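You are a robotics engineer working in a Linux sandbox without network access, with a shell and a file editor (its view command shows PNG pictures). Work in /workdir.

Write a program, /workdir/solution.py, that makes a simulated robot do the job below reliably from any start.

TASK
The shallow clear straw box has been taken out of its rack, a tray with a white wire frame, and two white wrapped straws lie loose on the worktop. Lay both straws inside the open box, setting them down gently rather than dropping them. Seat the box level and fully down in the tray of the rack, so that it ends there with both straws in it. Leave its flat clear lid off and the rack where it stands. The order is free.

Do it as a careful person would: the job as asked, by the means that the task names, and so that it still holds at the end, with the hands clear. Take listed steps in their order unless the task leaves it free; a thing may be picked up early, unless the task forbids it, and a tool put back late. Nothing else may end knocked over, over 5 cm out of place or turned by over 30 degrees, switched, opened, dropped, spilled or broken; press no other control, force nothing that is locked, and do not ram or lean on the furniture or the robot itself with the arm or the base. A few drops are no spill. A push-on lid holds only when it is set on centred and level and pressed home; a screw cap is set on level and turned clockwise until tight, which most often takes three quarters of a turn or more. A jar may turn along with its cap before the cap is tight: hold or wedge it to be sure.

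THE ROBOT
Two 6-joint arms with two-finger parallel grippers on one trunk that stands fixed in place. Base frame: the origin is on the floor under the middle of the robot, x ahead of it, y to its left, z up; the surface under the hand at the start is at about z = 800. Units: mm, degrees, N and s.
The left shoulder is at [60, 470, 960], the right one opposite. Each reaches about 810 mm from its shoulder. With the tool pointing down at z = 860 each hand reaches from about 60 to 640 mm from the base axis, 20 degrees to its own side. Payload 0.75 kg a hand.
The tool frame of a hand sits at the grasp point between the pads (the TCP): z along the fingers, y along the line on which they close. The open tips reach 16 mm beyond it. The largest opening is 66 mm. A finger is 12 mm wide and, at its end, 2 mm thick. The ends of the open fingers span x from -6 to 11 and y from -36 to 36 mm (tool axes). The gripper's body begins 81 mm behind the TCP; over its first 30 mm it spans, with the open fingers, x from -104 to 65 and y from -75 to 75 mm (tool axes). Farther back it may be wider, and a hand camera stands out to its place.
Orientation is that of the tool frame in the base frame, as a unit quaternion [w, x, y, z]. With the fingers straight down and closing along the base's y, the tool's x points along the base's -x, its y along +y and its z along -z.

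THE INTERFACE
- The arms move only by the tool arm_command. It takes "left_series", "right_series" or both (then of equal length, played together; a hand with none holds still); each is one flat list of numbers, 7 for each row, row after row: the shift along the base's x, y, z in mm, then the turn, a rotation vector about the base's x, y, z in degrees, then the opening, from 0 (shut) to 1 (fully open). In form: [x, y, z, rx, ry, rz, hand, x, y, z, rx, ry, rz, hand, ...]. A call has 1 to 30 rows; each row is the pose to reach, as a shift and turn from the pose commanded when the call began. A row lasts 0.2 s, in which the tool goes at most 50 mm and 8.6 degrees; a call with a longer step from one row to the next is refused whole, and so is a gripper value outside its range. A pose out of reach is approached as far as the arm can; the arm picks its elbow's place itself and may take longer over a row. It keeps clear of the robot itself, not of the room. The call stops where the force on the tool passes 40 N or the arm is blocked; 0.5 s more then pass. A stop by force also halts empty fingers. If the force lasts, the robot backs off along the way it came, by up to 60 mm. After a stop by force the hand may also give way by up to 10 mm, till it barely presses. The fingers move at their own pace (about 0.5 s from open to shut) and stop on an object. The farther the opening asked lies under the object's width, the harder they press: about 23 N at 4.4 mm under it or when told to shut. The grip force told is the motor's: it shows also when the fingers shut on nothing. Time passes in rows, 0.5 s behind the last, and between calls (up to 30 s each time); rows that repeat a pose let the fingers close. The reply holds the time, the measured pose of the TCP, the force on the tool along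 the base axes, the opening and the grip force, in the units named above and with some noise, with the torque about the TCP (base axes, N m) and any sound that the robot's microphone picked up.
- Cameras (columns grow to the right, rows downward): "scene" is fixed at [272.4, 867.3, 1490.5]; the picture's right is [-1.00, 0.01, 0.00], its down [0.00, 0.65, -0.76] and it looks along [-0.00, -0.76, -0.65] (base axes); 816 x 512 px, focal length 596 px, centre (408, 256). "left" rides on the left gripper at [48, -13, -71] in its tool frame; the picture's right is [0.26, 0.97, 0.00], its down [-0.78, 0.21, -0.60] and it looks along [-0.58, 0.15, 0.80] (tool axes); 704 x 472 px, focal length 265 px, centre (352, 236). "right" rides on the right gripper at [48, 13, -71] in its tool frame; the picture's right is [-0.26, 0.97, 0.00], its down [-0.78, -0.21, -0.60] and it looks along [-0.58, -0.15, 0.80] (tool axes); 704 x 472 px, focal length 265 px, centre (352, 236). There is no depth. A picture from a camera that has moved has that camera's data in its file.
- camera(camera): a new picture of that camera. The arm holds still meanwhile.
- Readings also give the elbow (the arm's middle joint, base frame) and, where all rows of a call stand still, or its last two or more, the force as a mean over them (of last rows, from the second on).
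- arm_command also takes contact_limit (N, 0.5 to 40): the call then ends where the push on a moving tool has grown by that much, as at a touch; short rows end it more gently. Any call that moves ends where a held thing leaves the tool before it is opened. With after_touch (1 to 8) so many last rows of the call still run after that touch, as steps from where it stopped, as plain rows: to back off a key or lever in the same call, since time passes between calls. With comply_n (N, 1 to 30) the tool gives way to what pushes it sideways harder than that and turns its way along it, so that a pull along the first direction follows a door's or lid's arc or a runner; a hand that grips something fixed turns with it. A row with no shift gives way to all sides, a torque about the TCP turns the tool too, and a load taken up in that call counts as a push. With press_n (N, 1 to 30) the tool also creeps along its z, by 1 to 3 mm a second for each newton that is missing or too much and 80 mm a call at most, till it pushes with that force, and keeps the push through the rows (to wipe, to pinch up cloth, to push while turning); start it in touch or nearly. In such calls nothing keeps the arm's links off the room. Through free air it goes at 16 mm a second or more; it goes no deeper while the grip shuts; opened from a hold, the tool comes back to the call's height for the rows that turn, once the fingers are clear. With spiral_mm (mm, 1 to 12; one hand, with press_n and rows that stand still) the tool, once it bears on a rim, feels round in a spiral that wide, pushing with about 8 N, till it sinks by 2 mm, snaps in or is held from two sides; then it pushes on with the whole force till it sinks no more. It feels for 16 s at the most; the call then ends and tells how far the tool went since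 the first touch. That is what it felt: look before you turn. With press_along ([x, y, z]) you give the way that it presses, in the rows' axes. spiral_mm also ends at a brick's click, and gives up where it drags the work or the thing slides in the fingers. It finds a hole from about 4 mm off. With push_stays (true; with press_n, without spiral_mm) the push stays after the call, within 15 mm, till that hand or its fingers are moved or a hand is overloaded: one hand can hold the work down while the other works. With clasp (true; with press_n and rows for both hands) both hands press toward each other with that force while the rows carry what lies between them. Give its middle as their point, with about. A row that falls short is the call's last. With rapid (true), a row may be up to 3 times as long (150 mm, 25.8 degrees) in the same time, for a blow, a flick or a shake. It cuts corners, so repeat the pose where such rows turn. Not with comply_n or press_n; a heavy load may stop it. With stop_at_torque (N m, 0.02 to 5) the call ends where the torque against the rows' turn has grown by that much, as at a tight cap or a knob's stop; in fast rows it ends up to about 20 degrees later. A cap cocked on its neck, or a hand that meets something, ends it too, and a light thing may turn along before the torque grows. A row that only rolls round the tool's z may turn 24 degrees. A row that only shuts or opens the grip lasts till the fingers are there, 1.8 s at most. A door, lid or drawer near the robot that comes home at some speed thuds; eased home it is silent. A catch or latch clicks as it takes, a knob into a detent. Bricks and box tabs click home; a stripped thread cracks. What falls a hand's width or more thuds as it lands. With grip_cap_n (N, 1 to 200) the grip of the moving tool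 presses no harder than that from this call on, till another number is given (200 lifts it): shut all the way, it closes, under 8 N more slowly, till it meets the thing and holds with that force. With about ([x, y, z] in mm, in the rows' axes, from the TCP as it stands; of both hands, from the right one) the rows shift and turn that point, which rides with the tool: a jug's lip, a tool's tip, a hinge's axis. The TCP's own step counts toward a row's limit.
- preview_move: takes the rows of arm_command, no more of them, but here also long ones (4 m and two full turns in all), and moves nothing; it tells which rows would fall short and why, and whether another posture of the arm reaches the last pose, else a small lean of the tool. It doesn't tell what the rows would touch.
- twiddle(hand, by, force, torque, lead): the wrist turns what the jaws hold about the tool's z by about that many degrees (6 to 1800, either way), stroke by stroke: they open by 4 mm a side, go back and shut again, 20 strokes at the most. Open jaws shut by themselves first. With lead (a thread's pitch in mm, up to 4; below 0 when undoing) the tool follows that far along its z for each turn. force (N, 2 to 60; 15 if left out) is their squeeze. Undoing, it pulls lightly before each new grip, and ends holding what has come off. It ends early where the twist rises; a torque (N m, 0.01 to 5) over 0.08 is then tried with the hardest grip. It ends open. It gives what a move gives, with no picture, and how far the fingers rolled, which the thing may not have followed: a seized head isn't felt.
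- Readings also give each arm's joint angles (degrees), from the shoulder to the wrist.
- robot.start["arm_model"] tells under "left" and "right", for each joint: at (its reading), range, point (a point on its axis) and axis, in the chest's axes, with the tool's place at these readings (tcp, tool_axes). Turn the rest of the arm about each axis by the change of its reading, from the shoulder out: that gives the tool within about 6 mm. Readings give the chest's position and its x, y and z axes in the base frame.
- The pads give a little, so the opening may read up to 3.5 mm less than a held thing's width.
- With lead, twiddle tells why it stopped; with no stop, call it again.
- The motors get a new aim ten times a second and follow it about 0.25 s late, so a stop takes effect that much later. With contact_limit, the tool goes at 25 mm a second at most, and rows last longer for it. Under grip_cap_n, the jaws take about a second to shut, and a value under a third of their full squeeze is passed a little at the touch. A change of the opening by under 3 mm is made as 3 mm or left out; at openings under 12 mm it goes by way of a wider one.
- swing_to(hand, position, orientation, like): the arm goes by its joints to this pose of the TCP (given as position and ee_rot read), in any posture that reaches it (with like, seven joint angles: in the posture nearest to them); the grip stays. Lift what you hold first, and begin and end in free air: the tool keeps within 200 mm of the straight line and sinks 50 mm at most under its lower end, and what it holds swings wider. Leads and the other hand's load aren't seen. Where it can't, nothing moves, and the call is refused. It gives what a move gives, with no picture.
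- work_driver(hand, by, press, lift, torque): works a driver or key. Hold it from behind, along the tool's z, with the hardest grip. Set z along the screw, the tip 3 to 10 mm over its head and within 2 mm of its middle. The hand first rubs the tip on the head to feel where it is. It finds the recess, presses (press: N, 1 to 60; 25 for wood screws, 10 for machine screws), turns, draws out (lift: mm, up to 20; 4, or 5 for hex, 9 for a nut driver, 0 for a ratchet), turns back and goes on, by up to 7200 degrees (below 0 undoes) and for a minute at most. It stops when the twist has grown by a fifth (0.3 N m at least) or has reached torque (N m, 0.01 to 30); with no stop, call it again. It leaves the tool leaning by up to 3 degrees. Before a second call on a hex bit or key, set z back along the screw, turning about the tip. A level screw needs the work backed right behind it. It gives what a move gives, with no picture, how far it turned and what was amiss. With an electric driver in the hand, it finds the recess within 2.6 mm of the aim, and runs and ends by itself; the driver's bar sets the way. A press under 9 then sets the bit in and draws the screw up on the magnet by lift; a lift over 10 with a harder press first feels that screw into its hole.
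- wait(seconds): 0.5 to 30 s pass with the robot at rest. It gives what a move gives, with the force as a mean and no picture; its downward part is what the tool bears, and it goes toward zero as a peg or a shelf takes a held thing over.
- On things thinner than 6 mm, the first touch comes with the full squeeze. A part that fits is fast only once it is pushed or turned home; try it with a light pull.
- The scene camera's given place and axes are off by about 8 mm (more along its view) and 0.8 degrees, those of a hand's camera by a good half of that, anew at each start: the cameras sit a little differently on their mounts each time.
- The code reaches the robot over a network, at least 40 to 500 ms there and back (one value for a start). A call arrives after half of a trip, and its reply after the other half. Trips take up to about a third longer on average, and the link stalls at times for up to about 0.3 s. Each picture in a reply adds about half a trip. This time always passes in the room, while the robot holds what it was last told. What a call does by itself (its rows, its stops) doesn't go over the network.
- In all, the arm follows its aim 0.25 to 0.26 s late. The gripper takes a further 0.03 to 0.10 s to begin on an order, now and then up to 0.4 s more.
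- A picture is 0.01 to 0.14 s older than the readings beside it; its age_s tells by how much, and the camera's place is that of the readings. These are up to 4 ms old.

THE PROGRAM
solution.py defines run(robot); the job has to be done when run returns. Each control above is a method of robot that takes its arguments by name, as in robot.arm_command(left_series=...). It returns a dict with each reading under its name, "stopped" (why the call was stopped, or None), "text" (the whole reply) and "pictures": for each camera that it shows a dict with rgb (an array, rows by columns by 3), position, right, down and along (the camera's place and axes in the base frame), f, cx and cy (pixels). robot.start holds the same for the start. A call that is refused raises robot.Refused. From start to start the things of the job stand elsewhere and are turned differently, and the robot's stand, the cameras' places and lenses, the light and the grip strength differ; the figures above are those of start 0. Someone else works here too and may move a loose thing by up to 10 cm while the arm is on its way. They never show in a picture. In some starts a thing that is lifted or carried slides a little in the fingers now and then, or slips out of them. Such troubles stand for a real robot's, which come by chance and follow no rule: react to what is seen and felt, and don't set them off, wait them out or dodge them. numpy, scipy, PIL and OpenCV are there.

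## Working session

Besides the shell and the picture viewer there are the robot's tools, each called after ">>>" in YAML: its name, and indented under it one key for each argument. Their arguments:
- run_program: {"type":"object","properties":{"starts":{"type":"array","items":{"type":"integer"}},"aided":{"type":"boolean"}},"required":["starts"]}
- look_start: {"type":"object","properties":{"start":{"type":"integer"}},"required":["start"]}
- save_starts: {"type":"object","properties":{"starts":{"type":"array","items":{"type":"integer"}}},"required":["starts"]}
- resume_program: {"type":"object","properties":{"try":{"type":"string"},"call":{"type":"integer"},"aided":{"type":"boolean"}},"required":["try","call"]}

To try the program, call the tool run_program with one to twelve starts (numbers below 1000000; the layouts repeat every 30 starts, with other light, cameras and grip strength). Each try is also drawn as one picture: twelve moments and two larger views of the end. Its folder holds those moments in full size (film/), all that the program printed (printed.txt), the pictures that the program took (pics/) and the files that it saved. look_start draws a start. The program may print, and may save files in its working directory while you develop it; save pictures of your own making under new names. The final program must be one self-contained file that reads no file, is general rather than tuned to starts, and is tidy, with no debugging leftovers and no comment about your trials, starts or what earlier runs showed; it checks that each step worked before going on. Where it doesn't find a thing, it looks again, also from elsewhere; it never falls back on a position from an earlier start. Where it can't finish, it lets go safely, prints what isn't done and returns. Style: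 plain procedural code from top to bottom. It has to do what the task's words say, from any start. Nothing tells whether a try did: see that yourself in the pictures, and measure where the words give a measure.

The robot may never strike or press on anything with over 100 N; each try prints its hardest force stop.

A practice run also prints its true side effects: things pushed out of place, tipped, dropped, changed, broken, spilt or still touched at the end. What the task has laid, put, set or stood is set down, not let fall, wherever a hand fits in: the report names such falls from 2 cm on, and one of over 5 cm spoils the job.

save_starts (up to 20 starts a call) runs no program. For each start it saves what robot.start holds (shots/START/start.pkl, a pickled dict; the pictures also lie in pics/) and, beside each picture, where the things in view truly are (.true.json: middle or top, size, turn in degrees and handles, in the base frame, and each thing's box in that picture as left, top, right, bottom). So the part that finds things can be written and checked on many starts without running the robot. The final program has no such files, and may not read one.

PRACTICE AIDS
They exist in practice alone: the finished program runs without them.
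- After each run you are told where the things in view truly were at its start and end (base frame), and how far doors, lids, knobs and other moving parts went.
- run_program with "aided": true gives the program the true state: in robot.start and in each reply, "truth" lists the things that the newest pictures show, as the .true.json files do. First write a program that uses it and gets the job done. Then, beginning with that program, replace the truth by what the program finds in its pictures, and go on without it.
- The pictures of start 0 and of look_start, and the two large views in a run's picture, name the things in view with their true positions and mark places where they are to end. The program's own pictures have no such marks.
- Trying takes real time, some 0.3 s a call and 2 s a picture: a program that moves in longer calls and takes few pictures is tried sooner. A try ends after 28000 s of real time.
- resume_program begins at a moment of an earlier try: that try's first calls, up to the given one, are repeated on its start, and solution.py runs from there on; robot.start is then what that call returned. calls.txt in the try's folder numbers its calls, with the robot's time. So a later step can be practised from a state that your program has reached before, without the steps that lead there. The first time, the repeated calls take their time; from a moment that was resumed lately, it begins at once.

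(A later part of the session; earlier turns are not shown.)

```bash
cd /workdir && cat src/b_vision.py
```

```text
# ---------------------------------------------------------------- edge models

def line(a, b, pieces, ridge=False, bulge=0.0, other=0.5, slop=0.4, chance=0.8, foot=(0, 0, 0)):
    """A straight edge as rows of: start, end, the step down to the foot that forms the outline on the
    camera's side, whether it is a thin bright ridge or a step, how far the outline bulges beyond the line,
    the weight of the unusual contrast, the slop in mm and the chance that a piece shows."""
    p = np.linspace(a, b, pieces + 1)
    return [np.r_[p[i], p[i + 1], foot, ridge, bulge, other, slop, chance] for i in range(pieces)]


def ring(hx, hy, radius, z, pieces, foot=(0, 0), **look):
    """A level rectangle with round corners; pieces counts long sides, short sides and corners."""
    rows = []
    for k in range(4):
        R = frame([0, 0, 0, 90 * k, 0, 0])[:3, :3]
        u, v = (hy, hx) if k % 2 else (hx, hy)
        rows += line(R @ [u, radius - v, z], R @ [u, v - radius, z], pieces[k % 2], foot=R @ [foot[0], 0, foot[1]], **look)
        rows += line(R @ [u - 0.09 * radius, v - 0.515 * radius, z], R @ [u - 0.515 * radius, v - 0.09 * radius, z],
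                     pieces[2], foot=R @ [0.7 * foot[0], 0.7 * foot[0], foot[1]], **look)
    return rows


def rod(a, b, pieces, radius):
    look = dict(bulge=radius, other=0.7, slop=0.3, chance=0.65)
    return line(a, b, pieces, **look) + line(b, a, pieces, **look)


def edge_models():
    box = ring(58.6, 87.7, 11.2, 39.1, (6, 4, 1), ridge=True, other=0.4, slop=0.35, chance=0.7)
    box += ring(60, 89, 12.2, 39.5, (4, 3, 0), foot=(-0.4, -35.7), other=0.6, slop=1.0, chance=0.5)
    box += ring(54.2, 83.3, 12, 4.0, (4, 3, 0), ridge=True, other=0.2, slop=0.7, chance=0.35)
    rack = ring(77, 100, 23.2, 18.7, (4, 3, 1), bulge=1.2, other=0.3, chance=0.6)
    rack += ring(77, 100, 23.2, 18.7, (4, 3, 1), foot=(-5.4, -15.7), bulge=1.2, other=0.6, chance=0.7)
    rack += rod((-69, -15, 30), (-69, -15, 190), 3, 3) + rod((-69, 85, 30), (-69, 85, 190), 3, 3)
    rack += rod((-69, -48, 200.6), (-69, 118, 200.6), 4, 3.7)
    for y, radius in ((-64.3, 3.7), (-15, 3.2), (36, 3.2), (85, 3.2), (137, 3.7)):
        rack += rod((-50, y, 200), (-13, y, 202.7), 1, radius)
    straw, fingers = [], []
    for side in (1, -1):
        look = dict(bulge=2.1, other=0.4, chance=0.9)
        straw += line((3.5 * side, -73.7 * side, 4.2), (3.5 * side, 73.7 * side, 4.2), 4, slop=0.6, **look)
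        straw += line((4 * side, 76.7 * side, 4.2), (-4 * side, 76.7 * side, 4.2), 1, **look)
        for x, y in ((3.5, 57.5), (-3.5, 69.5)):        # a dark band lies near one of the ends
            straw += line((x * side, y * side, 6), (-x * side, y * side, 6), 1, other=0.1, slop=0.6, chance=0.4)
        for a, b, pieces in (((-14.5, 47.46, 14), (-8.27, 35.97, -15), 5), ((-6.5, 33, -15.65), (0.9, 33, -15.65), 2),
                             ((1.9, 33.2, -15), (19.17, 37.75, 35), 6)):
            ends = np.array([a, b]) * [1, side, 1]
            fingers += line(*ends[::side], pieces, other=0.15, slop=0.08)
    return {"box": np.array(box), "rack": np.array(rack), "straw": np.array(straw),
            "left": np.array(fingers), "right": np.array(fingers)}


EDGES = edge_models()
CONVINCING = {"rack": 105, "box": 60, "straw": 22, "fingers": 45}   # log odds that a fit needs to stand alone
STILL_THERE = {"rack": 70, "box": 55, "straw": 28}                  # the same for a known thing that is wholly in view
RIDGE, BULGE, OTHER, SLOP, CHANCE = range(9, 14)


def outline(T, edges, use_foot=None):
    """The ends of a model's edges in a camera's frame, and which of them lie at the foot."""
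    top = edges[:, :6].reshape(-1, 2, 3)
    top, foot = carry(T, top), carry(T, top + edges[:, None, 6:9])
    if use_foot is None:
        use_foot = np.sum(np.cross(top[:, 0], top[:, 1]) * foot[:, 0], 1) > 1e-3
    ends = np.where(use_foot[:, None, None], foot, top)
    outward = np.cross(ends[:, 0], ends[:, 1])
    return ends + (outward * (edges[:, BULGE] / norm(outward, axis=1))[:, None])[:, None], use_foot


# ---------------------------------------------------------------- fitting a model to a picture

def pixels(view, points):
    return view.centre + view.f * points[..., :2] / np.maximum(points[..., 2:], 3)


def make_view(s, camera, picture):
    """A grey picture in which the robot is blanked out."""
    grey = picture["rgb"].astype(np.float32) @ np.float32([0.33, 0.42, 0.25])
    view = SimpleNamespace(camera=camera, f=picture["f"], centre=np.array([picture["cx"], picture["cy"]]) - 0.5, whole=grey)
    view.grain = 5 * np.percentile(np.abs(np.diff(cv2.GaussianBlur(grey, (0, 0), 0.9), axis=0)), 35)
    to_camera = inv(camera_frame(s, camera, s.x))
    hidden = np.zeros(grey.shape, np.uint8)
    for hand in HANDS:
        opening = s.reply[f"{hand}_opening"]
        frames = links(hand, joints(hand, place(s, hand)))
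        if hand == camera:
            finger = ([(-8.3, 3, -TIP), (2, 0, -TIP), (-8.3, 0, -TIP), (26, 6, 55), (-20, 24, 40), (26, 60, 55)],
                      [(-24, 6, 35), (-25, 40, 35), (20, 6, 55), (-20, 6, 58), (-25, 52, 58), (-15, 8, 18), (-15, 20, 18)])
            bodies = [(2, (np.array(part) + [0, opening / 2, 0]) * [1, side, 1]) for part in finger for side in (1, -1)]
        else:
            bodies = [(link, corners(np.subtract(low, radius), np.add(high, radius)))
                      for link, low, high, radius in arm_shapes(opening)]
        for link, points in bodies:
            points = carry(to_camera @ frames[link], points)
            if points[:, 2].max() > 3:
                cv2.fillConvexPoly(hidden, cv2.convexHull(pixels(view, points).astype(np.int32)), 1)
    view.grey = np.where(cv2.dilate(hidden, np.ones((5, 5), np.uint8)), np.float32("nan"), grey)
    return view


def taken_by_others(s, view, name, x):
    """A mask of what the other things account for in a view: their edges, and the whole of a straw."""
    taken = np.zeros_like(view.grey)
    if name in HANDS or name in STRAWS and s.held.get(name) in HANDS:
        return taken
    to_camera = inv(camera_frame(s, view.camera, x))
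    for other in s.known - s.amiss - {name}:
        T, edges = to_camera @ place(s, other, x), EDGES[kind(other)]
        ends = np.vstack([outline(T, edges)[0], outline(T, edges, np.zeros(len(edges), bool))[0]])
        ends = np.round(pixels(view, ends[ends[..., 2].min(1) > 15])).astype(np.int32)
        cv2.polylines(taken, list(ends), False, 1, 3)
        if other in STRAWS and len(ends):
            cv2.fillConvexPoly(taken, cv2.convexHull(ends.reshape(-1, 2)), 1)
    return taken


def edge_peaks(view, grey, taken, ends, normal, edges, scale, reach):
    """For each piece of edge: the offsets of likely edges across it, how much each stands out among its
    neighbours, and whether the piece itself is in plain view."""
    step, most, window = 0.5, 10, max(reach, 20)
    offsets = np.arange(-window - 10, window + 10.1, step)
    along = np.linspace(ends[:, 0], ends[:, 1], 25, axis=1)[:, 1::2]
    grid = (along[:, :, None] + normal[:, None, None] * offsets[:, None]).astype(np.float32).reshape(-1, len(offsets), 2)
    profiles, taken = (cv2.remap(image, grid, None, cv2.INTER_LINEAR, borderValue=np.nan).reshape(len(ends), 12, -1).mean(1)
                       for image in (grey, taken))
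    rises = ndimage.gaussian_filter1d(profiles, 0.9 / step, order=1, axis=1, truncate=3) * 2.3 / step
    noise = view.grain / np.sqrt(np.clip(norm(ends[:, 1] - ends[:, 0], axis=1) / 3, 1, 12)) + 0.25
    found, gain, seen = np.zeros((len(ends), most)), np.zeros((len(ends), most)), np.zeros(len(ends), bool)
    for i, (rise, edge) in enumerate(zip(rises, edges)):
        if edge[RIDGE]:
            half = np.clip(scale[i], 1.1, 6)
            up, down = np.interp(offsets - half, offsets, rise), -np.interp(offsets + half, offsets, rise)
            strength = np.maximum(up + down, -edge[OTHER] * (up + down)) / 2 - 0.15 * np.abs(up - down)
        else:
            strength = np.maximum(rise, -edge[OTHER] * rise)
        plain = np.isfinite(strength) & (np.abs(offsets) <= window) & (taken[i] < 0.7)
        seen[i] = plain[np.abs(offsets) <= 1].all()
        r = np.where(plain, strength / noise[i], np.inf)
        k = 1 + np.flatnonzero((r[1:-1] > r[:-2]) & (r[1:-1] >= r[2:]) & plain[1:-1] & (r[1:-1] > 1))
        rivals = np.sum(np.minimum(r[k] / r[k, None], 1)**3, 1) - 1
        rarity = 1 / (0.2 / r[k]**2 + 0.004 + rivals / max(plain.sum() * step, 20))
        best = np.argsort(-rarity * (np.abs(offsets[k]) <= reach))[:most]
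        k = k[best]
        found[i, :len(k)] = offsets[k] + step / 2 * (r[k - 1] - r[k + 1]) / (r[k - 1] - 2 * r[k] + r[k + 1])
        gain[i, :len(k)] = rarity[best] * edge[CHANCE] / (1 - edge[CHANCE])
    return found, gain, seen


def pair_up(J, found, gain, mean, cov, sigma, beam):
    """Beam search for the likeliest choice of one peak, or none, for each piece of edge."""
    mean, cov, score, picks = mean[None], cov[None], np.zeros(1), np.full((1, len(J)), -1)
    for i in np.argsort(-np.log1p(gain.max(1)) * np.random.default_rng(beam).uniform(0.3, 1, len(J))):
        lever = cov @ J[i]
        variance = lever @ J[i] + sigma[i]**2
        miss = found[i] - (mean @ J[i])[:, None]
        like = gain[i] * np.exp(-0.5 * miss**2 / variance[:, None]) / np.sqrt(2 * np.pi * variance)[:, None]
        like = np.c_[like, np.ones(len(like))]
        settled = (variance < 2 * sigma[i]**2 + 0.5)[:, None]
        like = np.where(settled, (like == like.max(1, keepdims=True)) * like.sum(1, keepdims=True), like)
        total = (score[:, None] + np.log(like + 1e-300)).ravel()
        kept = np.argsort(-total)[:beam]
        kept = kept[total[kept] > total[kept[0]] - 25]
        parent, peak = np.divmod(kept, like.shape[1])
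        peak[peak == found.shape[1]] = -1
        pull = lever[parent] * ((peak >= 0) / variance[parent])[:, None]
        mean, cov = mean[parent] + pull * miss[parent, peak, None], cov[parent] - pull[:, :, None] * lever[parent, None]
        score, picks = total[kept], picks[parent]
        picks[:, i] = peak
    return mean[0], picks[0]


def gaps_in_white(view, T):
    """How many of seven stretches of a straw, at T in the camera's frame, aren't white. One has the dark band."""
    spine = pixels(view, carry(T, np.linspace((0, -70, 5), (0, 70, 5), 77)))
    grey = np.median(cv2.remap(view.grey, np.float32([spine]), None, cv2.INTER_LINEAR, borderValue=np.nan).reshape(7, -1), 1)
    grey = grey[np.isfinite(grey)]
    return np.sum(grey < 0.75 * grey.max(initial=1.65 * np.median(view.whole)))


def fit(s, view, name, x, P, near=False):
    """Fit a thing's edges, or the open fingers', to a view; near says that the guess is right to a few pixels.
    Gives the log odds of the fit, the share of the model in plain view and, if the fit is clear,
    the camera that saw it and the state that follows from it."""
    def sight(states):
        return inv(camera_frame(s, view.camera, states)) @ place(s, name, states)

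    edges, unit = EDGES[kind(name)], np.eye(6)
    grey = 60 * np.log(view.whole + 30) if name in HANDS else view.grey
    root, back = np.linalg.cholesky(P), inv(sight(x))
    basis = root @ np.linalg.svd(slopes(lambda y: pose_of(back @ sight(y)), x) @ root, full_matrices=False)[2].T
    z, info = np.zeros(6), 0 * unit
    for turn in range(4):
        sights = sight(x + np.vstack([z, z + 1e-3 * unit]) @ basis.T)
        ends, use_foot = outline(sights[0], edges)
        uv = pixels(view, ends)
        length = norm(uv[:, 1] - uv[:, 0], axis=1)
        use = (ends[..., 2].min(1) > 15) & (length > 2.5) & np.all(np.abs(uv.mean(1) - view.centre) < view.centre + 10, 1)
        if use.sum() < 4:
            return SimpleNamespace(score=0.0, share=0.0, by=set(), x=x, P=P)
        uv, middle = uv[use], uv[use].mean(1)
        normal = (uv[:, 1] - uv[:, 0])[:, ::-1] * [1, -1] / length[use, None]
        J = np.stack([np.sum((pixels(view, outline(T, edges, use_foot)[0][use]).mean(1) - middle) * normal, 1) / 1e-3
                      for T in sights[1:]], 1)
        cov = inv(unit + (near * J.T @ J / (1.5 * len(J)) if turn == 0 else info / (400 if turn == 1 else 40)))
        spread = np.sqrt(np.sum(J @ cov * J, 1))
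        scale = np.hypot(view.f, np.sum((middle - view.centre) * normal, 1)) / ends[use, :, 2].mean(1)
        if turn < 2:
            taken = taken_by_others(s, view, name, x + basis @ z)
        found, gain, seen = edge_peaks(view, grey, taken, uv, normal, edges[use], scale, int(np.clip(3 * spread.max(), 6, 60)))
        sigma = np.sqrt(0.25**2 + (edges[use, SLOP] * scale * (1 + use_foot[use]))**2 + (0.09 * spread)**2)
        step, picks = pair_up(J, found, gain, -cov @ z, cov, sigma, 600 if turn == 0 else 100)
        offset = found[np.arange(len(J)), picks]
        for _ in range(4):
            weight = (picks >= 0) / (sigma**2 + (offset - J @ step)**2 / 4)
            info = J.T @ (J * weight[:, None])
            step = np.linalg.solve(unit + info, J.T @ (weight * offset) - z)
        z = z + step
    like = np.sum(gain * np.exp(-0.5 * ((found - (J @ step)[:, None]) / sigma[:, None])**2), 1) / (2.5 * sigma)
    score = np.sum(seen * np.log((1 - edges[use, CHANCE]) * (1 + like))) - z @ z / 2 - np.linalg.slogdet(unit + info)[1] / 2
    if name in STRAWS:
        score -= 8 * max(gaps_in_white(view, sight(x + basis @ z)) - 1, 0)
    if score < 8:
        return SimpleNamespace(score=score, share=seen.sum() / len(edges), by=set(), x=x, P=P)
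    return SimpleNamespace(score=score, share=seen.sum() / len(edges), by={view.camera}, x=x + basis @ z,
                           P=P - basis @ (unit - inv(unit + info / 3)) @ basis.T)


# ---------------------------------------------------------------- seeking a thing

def sweep(s, view, name, area, hx, hy, height):
    """The most promising places (x, y, yaw) of a thing with this outline, within an area of the worktop."""
    cell = 1.87
    nx, ny = round(hx / cell), round(hy / cell)
    middle = area.mean(0)
    to_camera = inv(camera_frame(s, view.camera, s.x))
    lens = np.array([[view.f, 0, view.centre[0]], [0, view.f, view.centre[1]], [0, 0, 1]])
    blur = np.clip(0.4 * cell * view.f / norm(to_camera @ [*middle, TABLE, 1]), 0.5, 2)
    images = cv2.merge([cv2.GaussianBlur(view.grey, (0, 0), blur), cv2.dilate(taken_by_others(s, view, name, s.x), np.ones((3, 3)))])
    found = []
    for yaw in np.arange(0, 180, 2.5):
        T = frame([*middle, TABLE + height, yaw, 0, 0])
        size = ((np.abs(T[:2, :2].T) @ (area[1] - middle) + [hx, hy]) / cell).astype(int) + 6
        cells = np.array([[cell, 0, -cell * size[0]], [0, cell, -cell * size[1]], [0, 0, 0], [0, 0, 1]])
        flat, taken = cv2.split(cv2.warpPerspective(images, lens @ (to_camera @ T @ cells)[:3], tuple(2 * size + 1),
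                                                    flags=cv2.INTER_LINEAR | cv2.WARP_INVERSE_MAP, borderValue=(np.nan, 0)))
        total = 0
        for axis, half, length in ((1, nx, ny), (0, ny, nx)):
            along = lambda n: (1, n) if axis else (n, 1)
            rise = np.gradient(flat, axis=axis)
            plain = cv2.blur((np.isfinite(rise) & (taken < 0.5)).astype(np.float32), along(5)) > 0.3
            rise = np.abs(cv2.blur(np.nan_to_num(rise), along(min(9, 2 * length - 1))))
            rise /= rise + 2 * cv2.blur(rise, (15, 15)) + 0.2 * view.grain + 0.2
            rise = cv2.dilate(np.where(plain, rise, np.float32(0.2)), np.ones(along(3)))
            side = np.log(cv2.blur(rise, along(2 * int(0.85 * length) + 1)) + 0.05) * np.sqrt(length)
            total = total + np.roll(side, half, axis) + np.roll(side, -half, axis)
        v, u = np.nonzero(total == cv2.dilate(total, np.ones((7, 7))))
        spots = (T @ cells @ [u, v, np.ones(len(u))])[:2].T
        within = np.all((spots > area[0]) & (spots < area[1]), 1)
        found.append(np.c_[total[v, u], spots, np.full(len(u), yaw)][within])
    found, best = np.vstack(found), []
    while len(found) and len(best) < 7:
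        _, x, y, yaw = found[found[:, 0].argmax()]
        best.append((x, y, yaw))
        found = found[(np.hypot(found[:, 1] - x, found[:, 2] - y) > 15) | (np.abs(wrap(found[:, 3] - yaw, 180)) > 10)]
    return best


def support(s, name, spot):
    """The height of what a thing lies on at a spot: the worktop, the tray's floor or the box's."""
    height = TABLE
    for under, floor in (("rack", TRAY_FLOOR), ("box", BOX_FLOOR)):
        if under in s.known and THINGS.index(under) < THINGS.index(name):
            T = place(s, under)
            x, y = (inv(T) @ [*spot[:2], T[2, 3], 1])[:2]
            if np.all(np.abs([x, y]) < OUTLINE[under][:2]):
                height = T[2] @ [x, y, floor, 1]
    return height


def rests(s, name, T):
    """Whether a thing at the frame T is on the worktop, is borne on all sides and cuts into nothing."""
    half = np.array(OUTLINE[kind(name)][:2])
    if np.any(np.abs(np.clip(T[:2, 3], *WORKTOP) - T[:2, 3]) > 20):
        return False
    feet = carry(T, corners([*(3.5 - half), 0], [*(half - 3.5), 0]))
    points = [[[*foot[:2], support(s, name, foot)] for foot in feet]]
    for under in s.known.intersection(THINGS[:THINGS.index(name)] + STRAWS * (name in STRAWS)) - s.amiss - {name}:
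        points.append(carry(place(s, under), rim_beads(*OUTLINE[kind(under)])))
    local = carry(inv(T), np.vstack(points))
    beyond = np.max(np.abs(local[:, :2]) - half, 1)
    bearing = local[(beyond < 6) & (local[:, 2] > -5), :2]
    return not np.any(local[beyond < -2, 2] > 7) and np.all(np.any(bearing < 0, 0) & np.any(bearing > 0, 0))


def fit_all(s, name, pairs, first):
    """Carry a thing's fit on through pairs of a view and a part, adding up the scores.
    What lies in the thing may have slid about, so it can only speak for the fit."""
    for view, part in pairs:
        more = fit(s, view, part, first.x, first.P)
        first = SimpleNamespace(score=first.score + (more.score if part == name else max(more.score, 0)),
                                share=max(first.share, more.share), by=first.by | more.by, x=more.x, P=more.P)
    return first


def pairs_for(s, views, name):
    """Each view with a thing, and with what lies in it."""
    return [(view, part) for view in views for part in THINGS if part == name or part in s.known and s.held.get(part) == name]


def track(s, views, name):
    """Fit a thing near where it is believed to be; a box in the fingers may also have slid a good way.
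    Each pair in turn leads the way, and the best outcome counts."""
    pairs, priors = pairs_for(s, views, name), [(s.P, 0.0)]
    if name == "box" and name in s.held:
        priors.append((loosened(s, name, 3), 15.0))
    return max((fit_all(s, name, pairs[k:] + pairs[:k], SimpleNamespace(score=-handicap, share=0.0, by=set(), x=s.x, P=P))
                for P, handicap in priors for k in range(len(pairs))), key=lambda f: f.score)


def seek(s, views, name):
    """Fits of a thing at its most promising poses: around its place if that isn't in doubt, else anywhere.
    A thing that has been handled may also lean on a rim."""
    area, last = WORKTOP, pose_of(place(s, name))
    if name in s.known - s.amiss:
        area = np.clip(last[:2] + [[-130], [130]], *WORKTOP)
    to_holder = inv(place(s, s.held[name])) if name in s.held else np.eye(4)
    lies = [(0, 0, [30, 30, 0.5, 20, 0.4, 0.4], 0)]     # rise, roll, their uncertainty and a handicap
    if name in s.handled and name == "box":
        lies += [(8, 0, [30, 30, 8, 20, 5, 5], 20)]
    elif name in s.handled and (name in s.amiss or name not in s.known):
        lies += [(rise, roll, [30, 30, 10, 20, 1, 7], 5) for rise, roll in ((22, -17), (22, 17), (35, 0))]
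    likenesses = {"rack": poses(0, 0, 0, [0, 180], 0, 0), "box": np.zeros((1, 6)), "straw": poses(0, [0, -19, 19], 0, 0, 0, 0)}
    outlines = [OUTLINE[kind(name)]] + INNER_OUTLINES[kind(name)]
    fits = []
    for view in views:
        eye = camera_frame(s, view.camera, s.x)[:3, 3]
        guesses = [(*spot, True) for shape in outlines for spot in sweep(s, view, name, area, *shape)]
        guesses += [(*last[[0, 1, 3]], False)] * (name in s.handled)
        others = [pair for pair in pairs_for(s, views, name) if not (pair[0] is view and pair[1] == name)]
        for rise, roll, sigma, handicap in lies:
            tried = []
            for x, y, yaw, near in guesses:
                spot = np.array([x, y, TABLE])
                spot += (eye - spot) * (support(s, name, spot) + rise - TABLE) / (eye[2] - TABLE)
                guess = frame([*spot, last[3] + wrap(yaw - last[3], 180), 0, roll])
                for pose in pose_of(to_holder @ guess @ frame(likenesses[kind(name)])):
                    tried.append(fit(s, view, name, *reset(s.x, s.P, name, pose, sigma), near))
                    tried[-1].score -= handicap
            fits += [fit_all(s, name, others, f) for f in sorted(tried, key=lambda f: -f.score)[:4] if f.by]
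    return [f for f in fits if rests(s, name, place(s, name, f.x))]


def register(s, view, names):
    """Fit a hand's picture to things that the scene camera has just seen, beginning with each in turn.
    The belief about the arm is begun anew if that explains the picture much better."""
    def explain(first_x, first_P):
        best = 20, first_x, first_P
        for k in range(len(names)):
            total, x, P = 0, first_x, first_P
            for name in names[k:] + names[:k]:
                f = fit(s, view, name, x, P)
                if not f.by and total == 0:
                    break
                total, x, P = total + max(f.score, 0), f.x, f.P
            best = max(best, (total, x, P), key=lambda tried: tried[0])
        return best

    hand = view.camera
    x, P = reset(s.x, s.P, hand, 0, np.zeros_like(s.x[AT[hand]]))
    P[AT[hand], AT[hand]] = s.first_P[AT[hand], AT[hand]]
    kept, anew = explain(s.x, s.P), explain(x, P)
    _, s.x, s.P = anew if anew[0] > 1.3 * kept[0] + 25 else kept


def follow(s, views, name, seen):
    """Take in the fit of a known thing, note in seen which cameras saw it, and give the score."""
    f = track(s, views, name)
    seen.pop(name, None)
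    s.amiss.discard(name)
    if f.by and f.score > STILL_THERE[kind(name)] * f.share:
        s.x, s.P, seen[name] = f.x, f.P, f.by
    elif f.share > 0.6:
        s.amiss.add(name)
    return f.score


def update(s, views, names, hunt, thorough):
    """Fit these things to the views, and seek those in hunt afresh; if thorough, also those that are in view
    but fit poorly. The rack has to be found first, or its tray might pass for the box.
    Gives the cameras that saw each thing."""
    seen, scores = {}, {}
    for name in names:
        if name in s.known and s.held.get(name, name) in s.known.union(HANDS):
            scores[name] = follow(s, views, name, seen)
    for name in names:
        if (name in hunt or thorough and name in s.amiss) and not carried(s, name) and "rack" in s.known | {name}:
            f = max(seek(s, views, name), key=lambda f: f.score, default=None)
            if f and f.score > max(CONVINCING[kind(name)], scores.get(name, 0) + 8):
                s.x, s.P, seen[name] = f.x, f.P, f.by
                s.known.add(name)
                s.amiss.discard(name)
                for straw in [straw for straw in names if straw in s.known and s.held.get(straw) == name]:
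                    scores[straw] = follow(s, views, straw, seen)
    return seen


def fit_fingers(s, hand, picture):
    """Learn from the open fingers in a hand's picture how the camera sits on the hand."""
    if s.reply[f"{hand}_opening"] > OPEN - 1:
        fingers = fit(s, make_view(s, hand, picture), hand, s.x, s.P)
        if fingers.score > CONVINCING["fingers"]:
            s.x, s.P = fingers.x, fingers.P


def look(s, hands, hunt=()):
    """Take pictures with the scene camera and those of these hands, and bring the belief up to date.
    Gives the cameras that saw each thing."""
    views = []
    for camera in ("scene", *hands):
        picture = s.robot.camera(camera=camera)["pictures"][camera]
        if camera in HANDS:
            s.q[camera] = joints(camera, given_frame(picture) @ inv(s.mount[camera]))
            fit_fingers(s, camera, picture)
        views.append(make_view(s, camera, picture))
    for name in s.known:
        doubt(s, name, [0.4, 0.4, 0, 0.2, 0, 0])
    seen = update(s, views[:1], [name for name in THINGS if not carried(s, name)], set(hunt) - s.known, False)
    for view in views[1:]:
        register(s, view, list(seen))
    return update(s, views, THINGS, hunt, True)
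```

```bash
cd /workdir && cat src/c_plan.py src/d_move.py
```

```text
# ---------------------------------------------------------------- room to move

def obstacles(s, hand, load):
    """What a hand has to miss, as rows of: a ball's middle, its radius and the gap that counts as ample."""
    other = HANDS[1 - HANDS.index(hand)]
    frames = links(other, joints(other, place(s, other)))
    groups = [(carry(frames[link], np.unique(corners(low, high), axis=0) if link == 2 else beads(low, high, 50)), radius + 5, 35)
              for link, low, high, radius in arm_shapes(OPEN)]
    balls = {"rack": [(np.vstack([beads(a, b, 14) for a, b in WIRES]), 5, 22), (rim_beads(77, 100, 17), 2, 4)],
             "box": [(rim_beads(58.6, 87.7, 38), 2, 8)], "straw": [(beads((0, -75, 3), (0, 75, 3), 12), -20, 30)]}
    for name in sorted(s.known - {load}):
        if s.held.get(name, "nothing") not in (hand, load):
            groups += [(carry(place(s, name), points), radius, ample) for points, radius, ample in balls[kind(name)]]
    return np.vstack([np.c_[points, [(radius, ample)] * len(points)] for points, radius, ample in groups]).astype(np.float32)


def room(s, hand, way, opening, load=None, grip=None):
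    """How freely a hand stands at each pose, from 1 (ample room) through 0 (touching, or at a joint's limit)
    to less. A load is no obstacle to it; given the load's frame in the hand, grip, it needs room as well."""
    T = frame(way)
    q = joints_for(s, hand, way)
    wrist = T[:, :3, 3] + HAND * T[:, :3, 2] - SHOULDER[hand] - s.x[AT[f"{hand} base"]]
    free = np.min([np.ones(len(q)), (600 - norm(wrist, axis=1)) / 20, (norm(wrist[:, :2], axis=1) - 90) / 40,
                   (78 - q[:, 1]) / 5, (155 - q[:, 2]) / 10, (110 - np.abs(q[:, 3])) / 20, (q[:, 4] - 15) / 15,
                   (122 - q[:, 4]) / 6, (170 - np.abs(q[:, 5])) / 10], 0)
    k = np.flatnonzero(free > -1)
    frames = list(links(hand, joints(hand, T[k])))
    shapes = arm_shapes(opening)
    if grip is not None:
        frames.append((T @ grip)[k])
        shapes.append((3, (-50, -79, 10), (50, 79, 30), 10) if load == "box" else (3, (-3, -76, 3), (3, 76, 3), 3))
    balls = obstacles(s, hand, load)
    local = [np.moveaxis(carry(inv(F).astype(np.float32), balls[:, :3]), -1, 0).copy() for F in frames]
    for link, low, high, radius in shapes:
        out = [np.abs(p - np.float32((a + b) / 2)) - np.float32((b - a) / 2) for p, a, b in zip(local[link], low, high)]
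        gap = np.sqrt(sum(np.maximum(d, 0)**2 for d in out)) + np.minimum(np.maximum(np.maximum(*out[:2]), out[2]), 0)
        ample = np.maximum(balls[:, 4], 13 if link == 3 else 0)
        free[k] = np.minimum(free[k], np.min((gap - (radius + balls[:, 3])) / ample, 1))
        if link >= 2:
            x, y, z = np.moveaxis(carry(frames[link], corners(low, high)), -1, 0)
            clear = [np.maximum(x - 170, z - 826),                  # the robot's own platform
                     np.maximum(610 - x, z - 1060),                 # the sink and what stands beside it
                     np.max([490 - x, y + 340, z - 920], 0)]
            if link == 2 and radius:
                clear.append(z - TABLE + 5)
            if "rack" not in s.known:
                clear.append(z - 1000)
            free[k] = np.minimum(free[k], (np.min(clear, (0, 2)) - radius) / 18)
    return free


def unwound(hand, pose):
    """Poses with the yaw counted as the wrist has to turn."""
    q, pose = joints(hand, frame(pose)), np.array(pose, float)
    pose[..., 3] += 360 * np.round((q[..., 0] - q[..., 5] - pose[..., 3]) / 360)
    return pose


def hand_pose(s, hand):
    return unwound(hand, pose_of(place(s, hand)))


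def distance(a, b):
    return norm((np.asarray(a) - b) * [1, 1, 1, 1.5, 2, 2], axis=-1)


def route(s, hand, start, goal, opening, load=None, grip=None):
    """A way through three via points that keeps clear, the least room along it and its cost.
    A load stays level, low and over the worktop."""
    start, goal = unwound(hand, [start, goal])
    best = np.linspace(start, goal, 5)
    if load:
        best[2:4, 2] = best[:, 2].max()
    steps = np.linspace(0, 1, 13)[1:, None]
    spread = np.array([70, 70, 15, 25, 0, 0] if load else [70, 70, 70, 25, 8, 0])
    headroom = {None: np.inf, "box": 8}.get(load, 0)
    for scale, count in ((0, 1), (1.4, 200), (1, 120), (0.7, 80), (0.5, 60), (0.3, 60), (0.2, 60), (0.1, 60)):
        ways = np.repeat(best[None], count, 0)
        nudge = s.random.normal(size=(count - 1, 3, 6)) * 0.7 + s.random.normal(size=(count - 1, 1, 6))
        ways[1:, 1:4] += scale * spread * nudge * s.random.random((count - 1, 1, 1))
        ways[:, :, 2] = np.clip(ways[:, :, 2], min(start[2], goal[2]), max(start[2], goal[2]) + headroom)
        points = (ways[:, :-1, None] + steps * np.diff(ways, axis=1)[:, :, None]).reshape(-1, 6)
        free = room(s, hand, points, opening, load, grip).reshape(count, -1)
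        toll = 1 + 30 * (1 - free)**2 + 100 * (free < 0.2)
        if load:
            middle = (frame(points) @ grip)[:, :3, 3].reshape(count, -1, 3)
            toll += (middle[..., 2] - TABLE) / 25 + np.maximum(260 - middle[..., 0], 0) / 10
        costs = np.sum(toll * np.repeat(distance(ways[:, 1:], ways[:, :-1]), len(steps), 1), 1) / len(steps)
        k = costs.argmin()
        best, least = ways[k], free[k].min()
        if scale == 0 and (least > 0.95 and not load or distance(start, goal) < 40):
            break
    return best[1:], least, costs[k]


def viewpoint(s, hand, target, range_, near):
    """A free pose, not far from near, in which the hand's camera has an open view of a point."""
    count = 1500
    way = poses(0, 0, 0, s.random.uniform(-180, 180, count), s.random.uniform(-45, 10, count), 0)
    way[::3, 3:] = near[3:]
    ranges = range_ * s.random.uniform(1, 1.7, count)
    eye = s.mount[hand][:3, 3]
    aims = eye + ranges[:, None] * poses(0, 0, 0, 0.33, s.random.uniform(-0.25, 0.25, count), -0.93)[:, 3:]
    way[:, :3] = target - (frame(way)[:, :3, :3] @ aims[..., None])[..., 0]
    way = unwound(hand, way)
    rays = carry(frame(way), eye[None])[:, 0] - target
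    rays /= norm(rays, axis=1)[:, None]
    arm = obstacles(s, hand, None)
    arm = arm[(arm[:, 4] > 30) & (arm[:, 2] > target[2] + 70), :3] - target
    miss = np.sqrt(np.maximum(np.sum(arm**2, 1) - np.maximum(rays @ arm.T, 0)**2, 0)).min(1)
    cost = (10 * (1 - room(s, hand, way, OPEN)) + np.maximum(80 - miss, 0) / 25 + 2 * ranges / range_
            + 3 * (1 - rays[:, 2]) + distance(way, near) / 250)
    return way[cost.argmin()]


# ---------------------------------------------------------------- where to take hold and where to set down

# The openings for taking and for letting go, the lift that clears the rim of the thing's container,
# the height of the hand's last look over its grip, and the range of a close look.
HANDLING = {"straw": SimpleNamespace(gape=30, release=19, lift=46, hover=45, range=210),
            "box": SimpleNamespace(gape=28, release=16, lift=34, hover=38, range=270)}


def holds(name):
    """The ways to take hold of a thing: its frames in the hand, and how awkward each is."""
    tilts = (0, -15, 15, -30, 30)
    if name == "box":
        pads = [[58.7, y, 29, yaw, tilt, 0, abs(y) / 40] for y in (0, -25, 25, -50, 50) for yaw in (90, -90) for tilt in tilts]
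        pads += [[x, 87.7, 29, yaw, tilt, 0, 0.6 + abs(x) / 40] for x in (0, -25, 25) for yaw in (0, 180) for tilt in tilts]
        pads = np.vstack([pads, np.array(pads) * [-1, -1, 1, 1, 1, 1, 1] + [0, 0, 0, 180, 0, 0, 0]])
        to_hand = frame([3, 0, 6, 0, 0, 0])
    else:
        pads = np.array([[0, y, abs(tilt) / 12, yaw, tilt, 0, abs(y) / 25] for y in (0, -15, 15, -30, 30)
                         for yaw in (90, -90) for tilt in tilts])
        to_hand = frame([3, 0, TIP, 0, 0, 0])
    return inv(frame(pads[:, :6]) @ to_hand), pads[:, 6] + np.abs(pads[:, 4]) / 50


def goals(s, name):
    """The frames at which a thing may be set down, and how awkward each is."""
    if name == "box":
        return place(s, "rack") @ frame([[3, 0, TRAY_FLOOR, turn, 0, 0] for turn in (0, 180)]), np.zeros(2)
    spots = np.array([[x, 0, BOX_FLOOR, skew + turn, 0, 0] for x in (0, -8, 8, -14, 14) for skew in (-20, 20) for turn in (0, 180)])
    frames, costs = place(s, "box") @ frame(spots), (14 - np.abs(spots[:, 0])) / 10
    spine = beads((0, -76, 0), (0, 76, 0), 4)
    for other in set(STRAWS) - {name}:
        gaps = norm(carry(frames, spine)[:, :, None] - carry(place(s, other), spine), axis=-1).min((1, 2))
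        costs += np.maximum(24 - gaps, 0) / 4
    return frames, costs


def strain(s, hand, name, frames, grips):
    """The cost of having a thing at each of these frames (rows) in each of these grips (columns), there and
    lifted, and the hand's poses for that."""
    how = HANDLING[kind(name)]
    way = unwound(hand, pose_of(frames[:, None] @ inv(grips)))
    free = np.min([room(s, hand, way.reshape(-1, 6) + [0, 0, rise, 0, 0, 0], how.release, name)
                   for rise in (0, how.lift)], 0).reshape(way.shape[:2])
    return np.where(free > 0.2, 6 * (1 - free), np.inf), way


def plans(s, name, hands, frames, costs):
    """The ways to bring a thing to one of these frames, best first: cost, hand, grip and the frame's index."""
    grips, awkward = holds(name)
    found = []
    for hand in hands:
        cost, way = strain(s, hand, name, np.concatenate([place(s, name)[None], frames]), grips)
        total = cost[0] + cost[1:] + awkward + costs[:, None] + distance(way[1:], way[0]) / 300
        total += distance(way[0], hand_pose(s, hand)) / 600
        found += [(total[k, g], hand, grips[g], k) for k, g in zip(*np.nonzero(np.isfinite(total)))]
    return sorted(found, key=lambda plan: plan[0])


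def lifted(s, hand, name, T, grip):
    """The hand's pose when it holds a thing at carrying height over the frame T."""
    lift = HANDLING[kind(name)].lift if name == "box" or support(s, name, T[:2, 3]) > TABLE else 20
    return unwound(hand, pose_of(T @ inv(grip))) + [0, 0, lift, 0, 0, 0]


def choose(s, name, hands, frames, costs):
    """The best plan whose way is clear as well, or None."""
    checked = []
    for cost, hand, grip, k in plans(s, name, hands, frames, costs)[:6]:
        if checked and min(plan[0] for plan in checked) < cost + 1:
            break
        ends = [lifted(s, hand, name, T, grip) for T in (place(s, name), frames[k])]
        _, least, toll = route(s, hand, *ends, 0, name, grip)
        if least > 0.15:
            checked.append((cost + toll / 1000, hand, grip, k))
    return min(checked, key=lambda plan: plan[0], default=None)


def gap_to_rack(s, frames):
    """How far the box, at each of these frames, is from the rack when seen from above."""
    rim = carry(inv(place(s, "rack")) @ frames, rim_beads(60, 89, 0))
    return np.max(np.abs(rim[..., :2]) - OUTLINE["rack"][:2], 2).min(1)


def stopovers(s):
    """Free spots on the worktop from which the box goes easily into the rack, and the cost of that."""
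    frames = frame(s.random.uniform([290, -250, TABLE, -90, 0, 0], [460, 300, TABLE, 90, 0, 0], (150, 6)))
    frames = frames[gap_to_rack(s, frames) > 25]
    grips, awkward = holds("box")
    costs = np.full(len(frames), np.inf)
    for hand in HANDS:
        seating = strain(s, hand, "box", goals(s, "box")[0], grips)[0].min(0) + awkward
        good = np.argsort(seating)[:20]
        costs = np.minimum(costs, np.min(strain(s, hand, "box", frames, grips[good])[0] + seating[good], 1))
    good = np.argsort(costs)[:30]
    return frames[good], costs[good]


# ---------------------------------------------------------------- moving

def command_for(s, hand, q, lead=0):
    """The command that brings the joints to q against their sag and friction. lead is 1 or -1 for a joint
    on its way up or down, and 0 for one at rest."""
    upper, fore = UPPER_ARM * np.sin(np.radians(q[1])), FOREARM * np.sin(np.radians(q[1] + q[2]))
    sag = np.array([0, 0.0032 * upper + 0.0024 * fore, 0.0015 * fore, 0, 0, 0])
    friction = np.array([0.13, 0.34 + 0.62 * abs(sag[1]), 0.44, 0.11, 0.24, 0.15])
    return q - sag + lead * friction + ((1 - lead) * s.trim[hand][0] + (1 + lead) * s.trim[hand][1]) / 2


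def take_in(s, hand, reply):
    """Take in the readings after a hand's move. An arm's wobble is forgotten as its posture changes."""
    s.reply = reply
    for arm in HANDS:
        q, part = joints(arm, read_frame(reply, arm)), AT[f"{arm} wobble"]
        kept = np.exp(-norm((q - s.q[arm]) / [40, 40, 40, 80, 80, 160]))
        s.q[arm] = q
        s.x[part] *= kept
        s.P[part] *= kept
        s.P[:, part] *= kept
        doubt(s, f"{arm} wobble", WOBBLE * np.sqrt(1 - kept**2))
    if reply["stopped"]:
        s.command[hand] = command_for(s, hand, s.q[hand])
        s.adrift.add(hand)
        raise Setback(f"the {hand} arm was stopped: {reply['stopped']}")


def swing(s, hand, pose):
    """Move a hand to a pose close by. This fixes the commanded pose, from which all rows count."""
    command = command_for(s, hand, joints_for(s, hand, pose))
    T = links(hand, command)[2] @ FLIP
    reply = s.robot.swing_to(hand=hand, position=T[:3, 3].tolist(), like=s.reply[f"{hand}_joint angles"],
                             orientation=np.roll(Rotation.from_matrix(T[:3, :3]).as_quat(), 1).tolist())
    s.command[hand] = command
    s.adrift.discard(hand)
    take_in(s, hand, reply)


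def send(s, hand, commands, openings):
    """Play joint commands as rows of arm_command. The last opening holds from then on."""
    chain = [s.command[hand]]
    for q in commands:
        step = inv(links(hand, chain[-1])[2]) @ links(hand, q)[2]
        parts = max(norm(step[:3, 3]) / 45, np.degrees(Rotation.from_matrix(step[:3, :3]).magnitude()) / 7.8)
        chain += list(np.linspace(chain[-1], q, int(parts) + 2)[1:])
    openings = np.r_[openings, [openings[-1]] * len(chain)]
    s.opening[hand] = openings[-1]
    for first in range(1, len(chain), 30):
        T = links(hand, np.array(chain[first - 1:first + 30]))[2]
        turns = Rotation.from_matrix(T[1:, :3, :3] @ T[0, :3, :3].T).as_rotvec(degrees=True)
        rows = np.c_[T[1:, :3, 3] - T[0, :3, 3], turns, openings[first - 1:][:len(turns)] / OPEN]
        reply = s.robot.arm_command(**{f"{hand}_series": rows.ravel().tolist()})
        s.command[hand] = chain[first - 1 + len(rows)]
        take_in(s, hand, reply)


def leads(s, hand, aims):
    """Which way each joint is going at each of these aims, from -1 to 1."""
    found = [np.zeros(6)]
    for step in np.diff(aims, axis=0, prepend=[s.q[hand]]):
        found.append(np.clip(found[-1] + step / 0.2, -1, 1))
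    return found[1:]


def move(s, hand, way, pace=22.0):
    """Move a hand through poses in free air, pace mm in a row, and ease the push off at the end.
    What each joint misses by trims its later commands in that direction."""
    way = unwound(hand, np.vstack([hand_pose(s, hand), way]))
    legs = np.diff(way, axis=0)
    marks = np.cumsum(np.r_[0, np.maximum(norm(legs[:, :3], axis=1), 3.5 * norm(legs[:, 3:], axis=1)) + 1e-6])
    count = int(marks[-1] / pace) + 3
    steps = np.cumsum(np.min([np.ones(count), np.arange(1, count + 1) / 2, np.arange(count, 0, -1) / 3], 0))
    aims = joints_for(s, hand, np.stack([np.interp(steps / steps[-1] * marks[-1], marks, column) for column in way.T], 1))
    going = leads(s, hand, aims)
    commands = [command_for(s, hand, q, lead) for q, lead in zip(aims, going)]
    send(s, hand, commands + [commands[-1]] * 2 + [command_for(s, hand, aims[-1])], [s.opening[hand]])
    if distance(way[-1], hand_pose(s, hand)) > 30:
        s.adrift.add(hand)
        raise Setback(f"the {hand} arm does not get where it is sent")
    s.trim[hand] += 0.35 * np.clip(aims[-1] - s.q[hand], -0.5, 0.5) * [1 - going[-1], 1 + going[-1]]


def settle(s, hand, pose, tolerance=2.0):
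    """Move to a pose close by, and correct until the hand is there."""
    for _ in range(3):
        if distance(unwound(hand, pose), hand_pose(s, hand)) > tolerance:
            move(s, hand, [pose], pace=10)


def touch_down(s, hand, pose):
    """Lower a hand in small steps toward a pose and a little beyond, until it lags or the force rises,
    and take the push off again. Well above the pose it takes twice as much, since the joints stick at times."""
    depths = np.arange(pose[2] - hand_pose(s, hand)[2] + 3, 9, 1.1)
    aims = joints_for(s, hand, pose - poses(0, 0, depths, 0, 0, 0))
    lags, pushes = [], []
    for depth, q, lead in zip(depths, aims, leads(s, hand, aims)):
        send(s, hand, [command_for(s, hand, q, lead)], [s.opening[hand]])
        height = hand_pose(s, hand)[2] - pose[2]
        lags.append(height + depth)
        pushes.append(s.reply[f"{hand}_ft_force"][2])
        signs = [(lags[-1] - min(lags[-8:])) / 2.2, (pushes[-1] - max(np.median(pushes[-6:]), 4)) / 3.5]
        if max(signs) > (2 if height > 2.5 else 1):
            break
    send(s, hand, [command_for(s, hand, s.q[hand])], [s.opening[hand]])


def lift_off(s, hand):
    """Raise the fingertips just enough that they don't drag."""
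    start = hand_pose(s, hand)
    for height in np.arange(1.2, 5, 0.5):
        if hand_pose(s, hand)[2] < start[2] + 0.8:
            move(s, hand, [start + [0, 0, height, 0, 0, 0]], pace=10)


def fingers(s, hand, opening):
    send(s, hand, [s.command[hand]] * (6 if opening == 0 else 2), [opening])


def pinch(s, hand):
    """Close the fingers on a straw, which a full grip would crush. The jaws squeeze on for as long as they stand
    wider than asked. So they make one short step into the straw and are at once asked for more than its width,
    by too little for them to follow. The arm's command dithers, so that no row waits for the fingers."""
    for step, rest in ((9.5, 11.6), (7.5, 9.7)):
        fingers(s, hand, 13)
        send(s, hand, s.command[hand] + np.outer([1, 0, 1, 0], [0, -0.15, 0, 0, 0.15, 0]), [step, rest])
        if s.reply[f"{hand}_grasp_force"] > 0.8:
            return


def gripped(s, hand, name):
    if name == "box":
        return 0.3 < s.reply[f"{hand}_opening"] < 8
    return s.reply[f"{hand}_grasp_force"] > 0.8


def check_grip(s, hand, name):
    if not gripped(s, hand, name):
        raise Setback(f"the {name} is not between the fingers")


def watch_box(s, hand):
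    """Look at the carried box, and give the height of its lowest corner. If it has slid so that it hangs low
    or drags the rack, it must go no farther."""
    check_grip(s, hand, "box")
    before = carry(place(s, "rack"), FEET)
    s.P = loosened(s, "box", 0.3)
    for straw in STRAWS:
        doubt(s, straw, np.array([5, 5, 0, 3, 0, 0]) * (straw in s.held))
    look(s, HANDS)
    height = carry(place(s, "box"), FEET)[:, 2].min() - TABLE
    if height < 14 or norm(carry(place(s, "rack"), FEET) - before, axis=1).max() > 8:
        s.origin = None
        raise Setback("the box has slid in the fingers")
    return height


def haul(s, hand, way):
    """Carry the box through poses in legs, short ones near the rack, and high enough to clear the tray's rim."""
    way = np.vstack([hand_pose(s, hand), way])
    way = np.vstack([np.linspace(a, b, 21)[1:] for a, b in zip(way, way[1:])])
    frames = frame(way) @ frame(s.x[AT["box"]])
    feet = carry(frames, FEET)
    steps = norm(np.diff(feet, axis=0, prepend=feet[:1]), axis=2).max(1)
    legs = np.cumsum(steps / np.where(gap_to_rack(s, frames) < 15, 35, 150)).astype(int)
    for leg in np.unique(legs):
        way[:, 2] += max(28 - watch_box(s, hand), 0)
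        move(s, hand, way[legs == leg], pace=12)


def travel(s, hand, goal, load=None):
    """Move a hand to a pose along a clear way."""
    if hand in s.adrift:
        swing(s, hand, hand_pose(s, hand))
    start = hand_pose(s, hand)
    grip = frame(s.x[AT[load]]) if load else None
    opening = s.reply[f"{hand}_opening"]
    at_ends = room(s, hand, np.array([start, goal]), opening, load, grip)
    for wanted in (0.5, 0.35, 0.2, 0.1):
        way, least, _ = route(s, hand, start, goal, opening, load, grip)
        if least > min(wanted, at_ends[0] - 0.05, max(at_ends[1] - 0.05, 0.1)):
            return haul(s, hand, way) if load == "box" else move(s, hand, way, pace=22 if least > 0.7 else 12)
    raise Setback(f"there is no clear way for the {hand} hand")


def park(s, hand):
    """Take a hand out of the way, to where its camera overlooks the worktop."""
    side = 1 if hand == "left" else -1
    pose = np.array([230, 400 * side, 1090, -55 * side, -15, 0])
    if distance(pose, hand_pose(s, hand)) > 30:
        travel(s, hand, pose)
    if s.opening[hand] < OPEN:
        fingers(s, hand, OPEN)


def rise(s, hand, height):
    """Lift a hand straight up, or as near to that as there is room for."""
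    start = hand_pose(s, hand)
    ends = start + [[x, y, z, 0, 0, 0] for z in (height, 0.7 * height) for x in (0, -8, 8) for y in (0, -8, 8)]
    free = room(s, hand, ends, s.reply[f"{hand}_opening"])
    move(s, hand, [ends[np.argmax(np.minimum(free, 0.5))]], pace=10)
```

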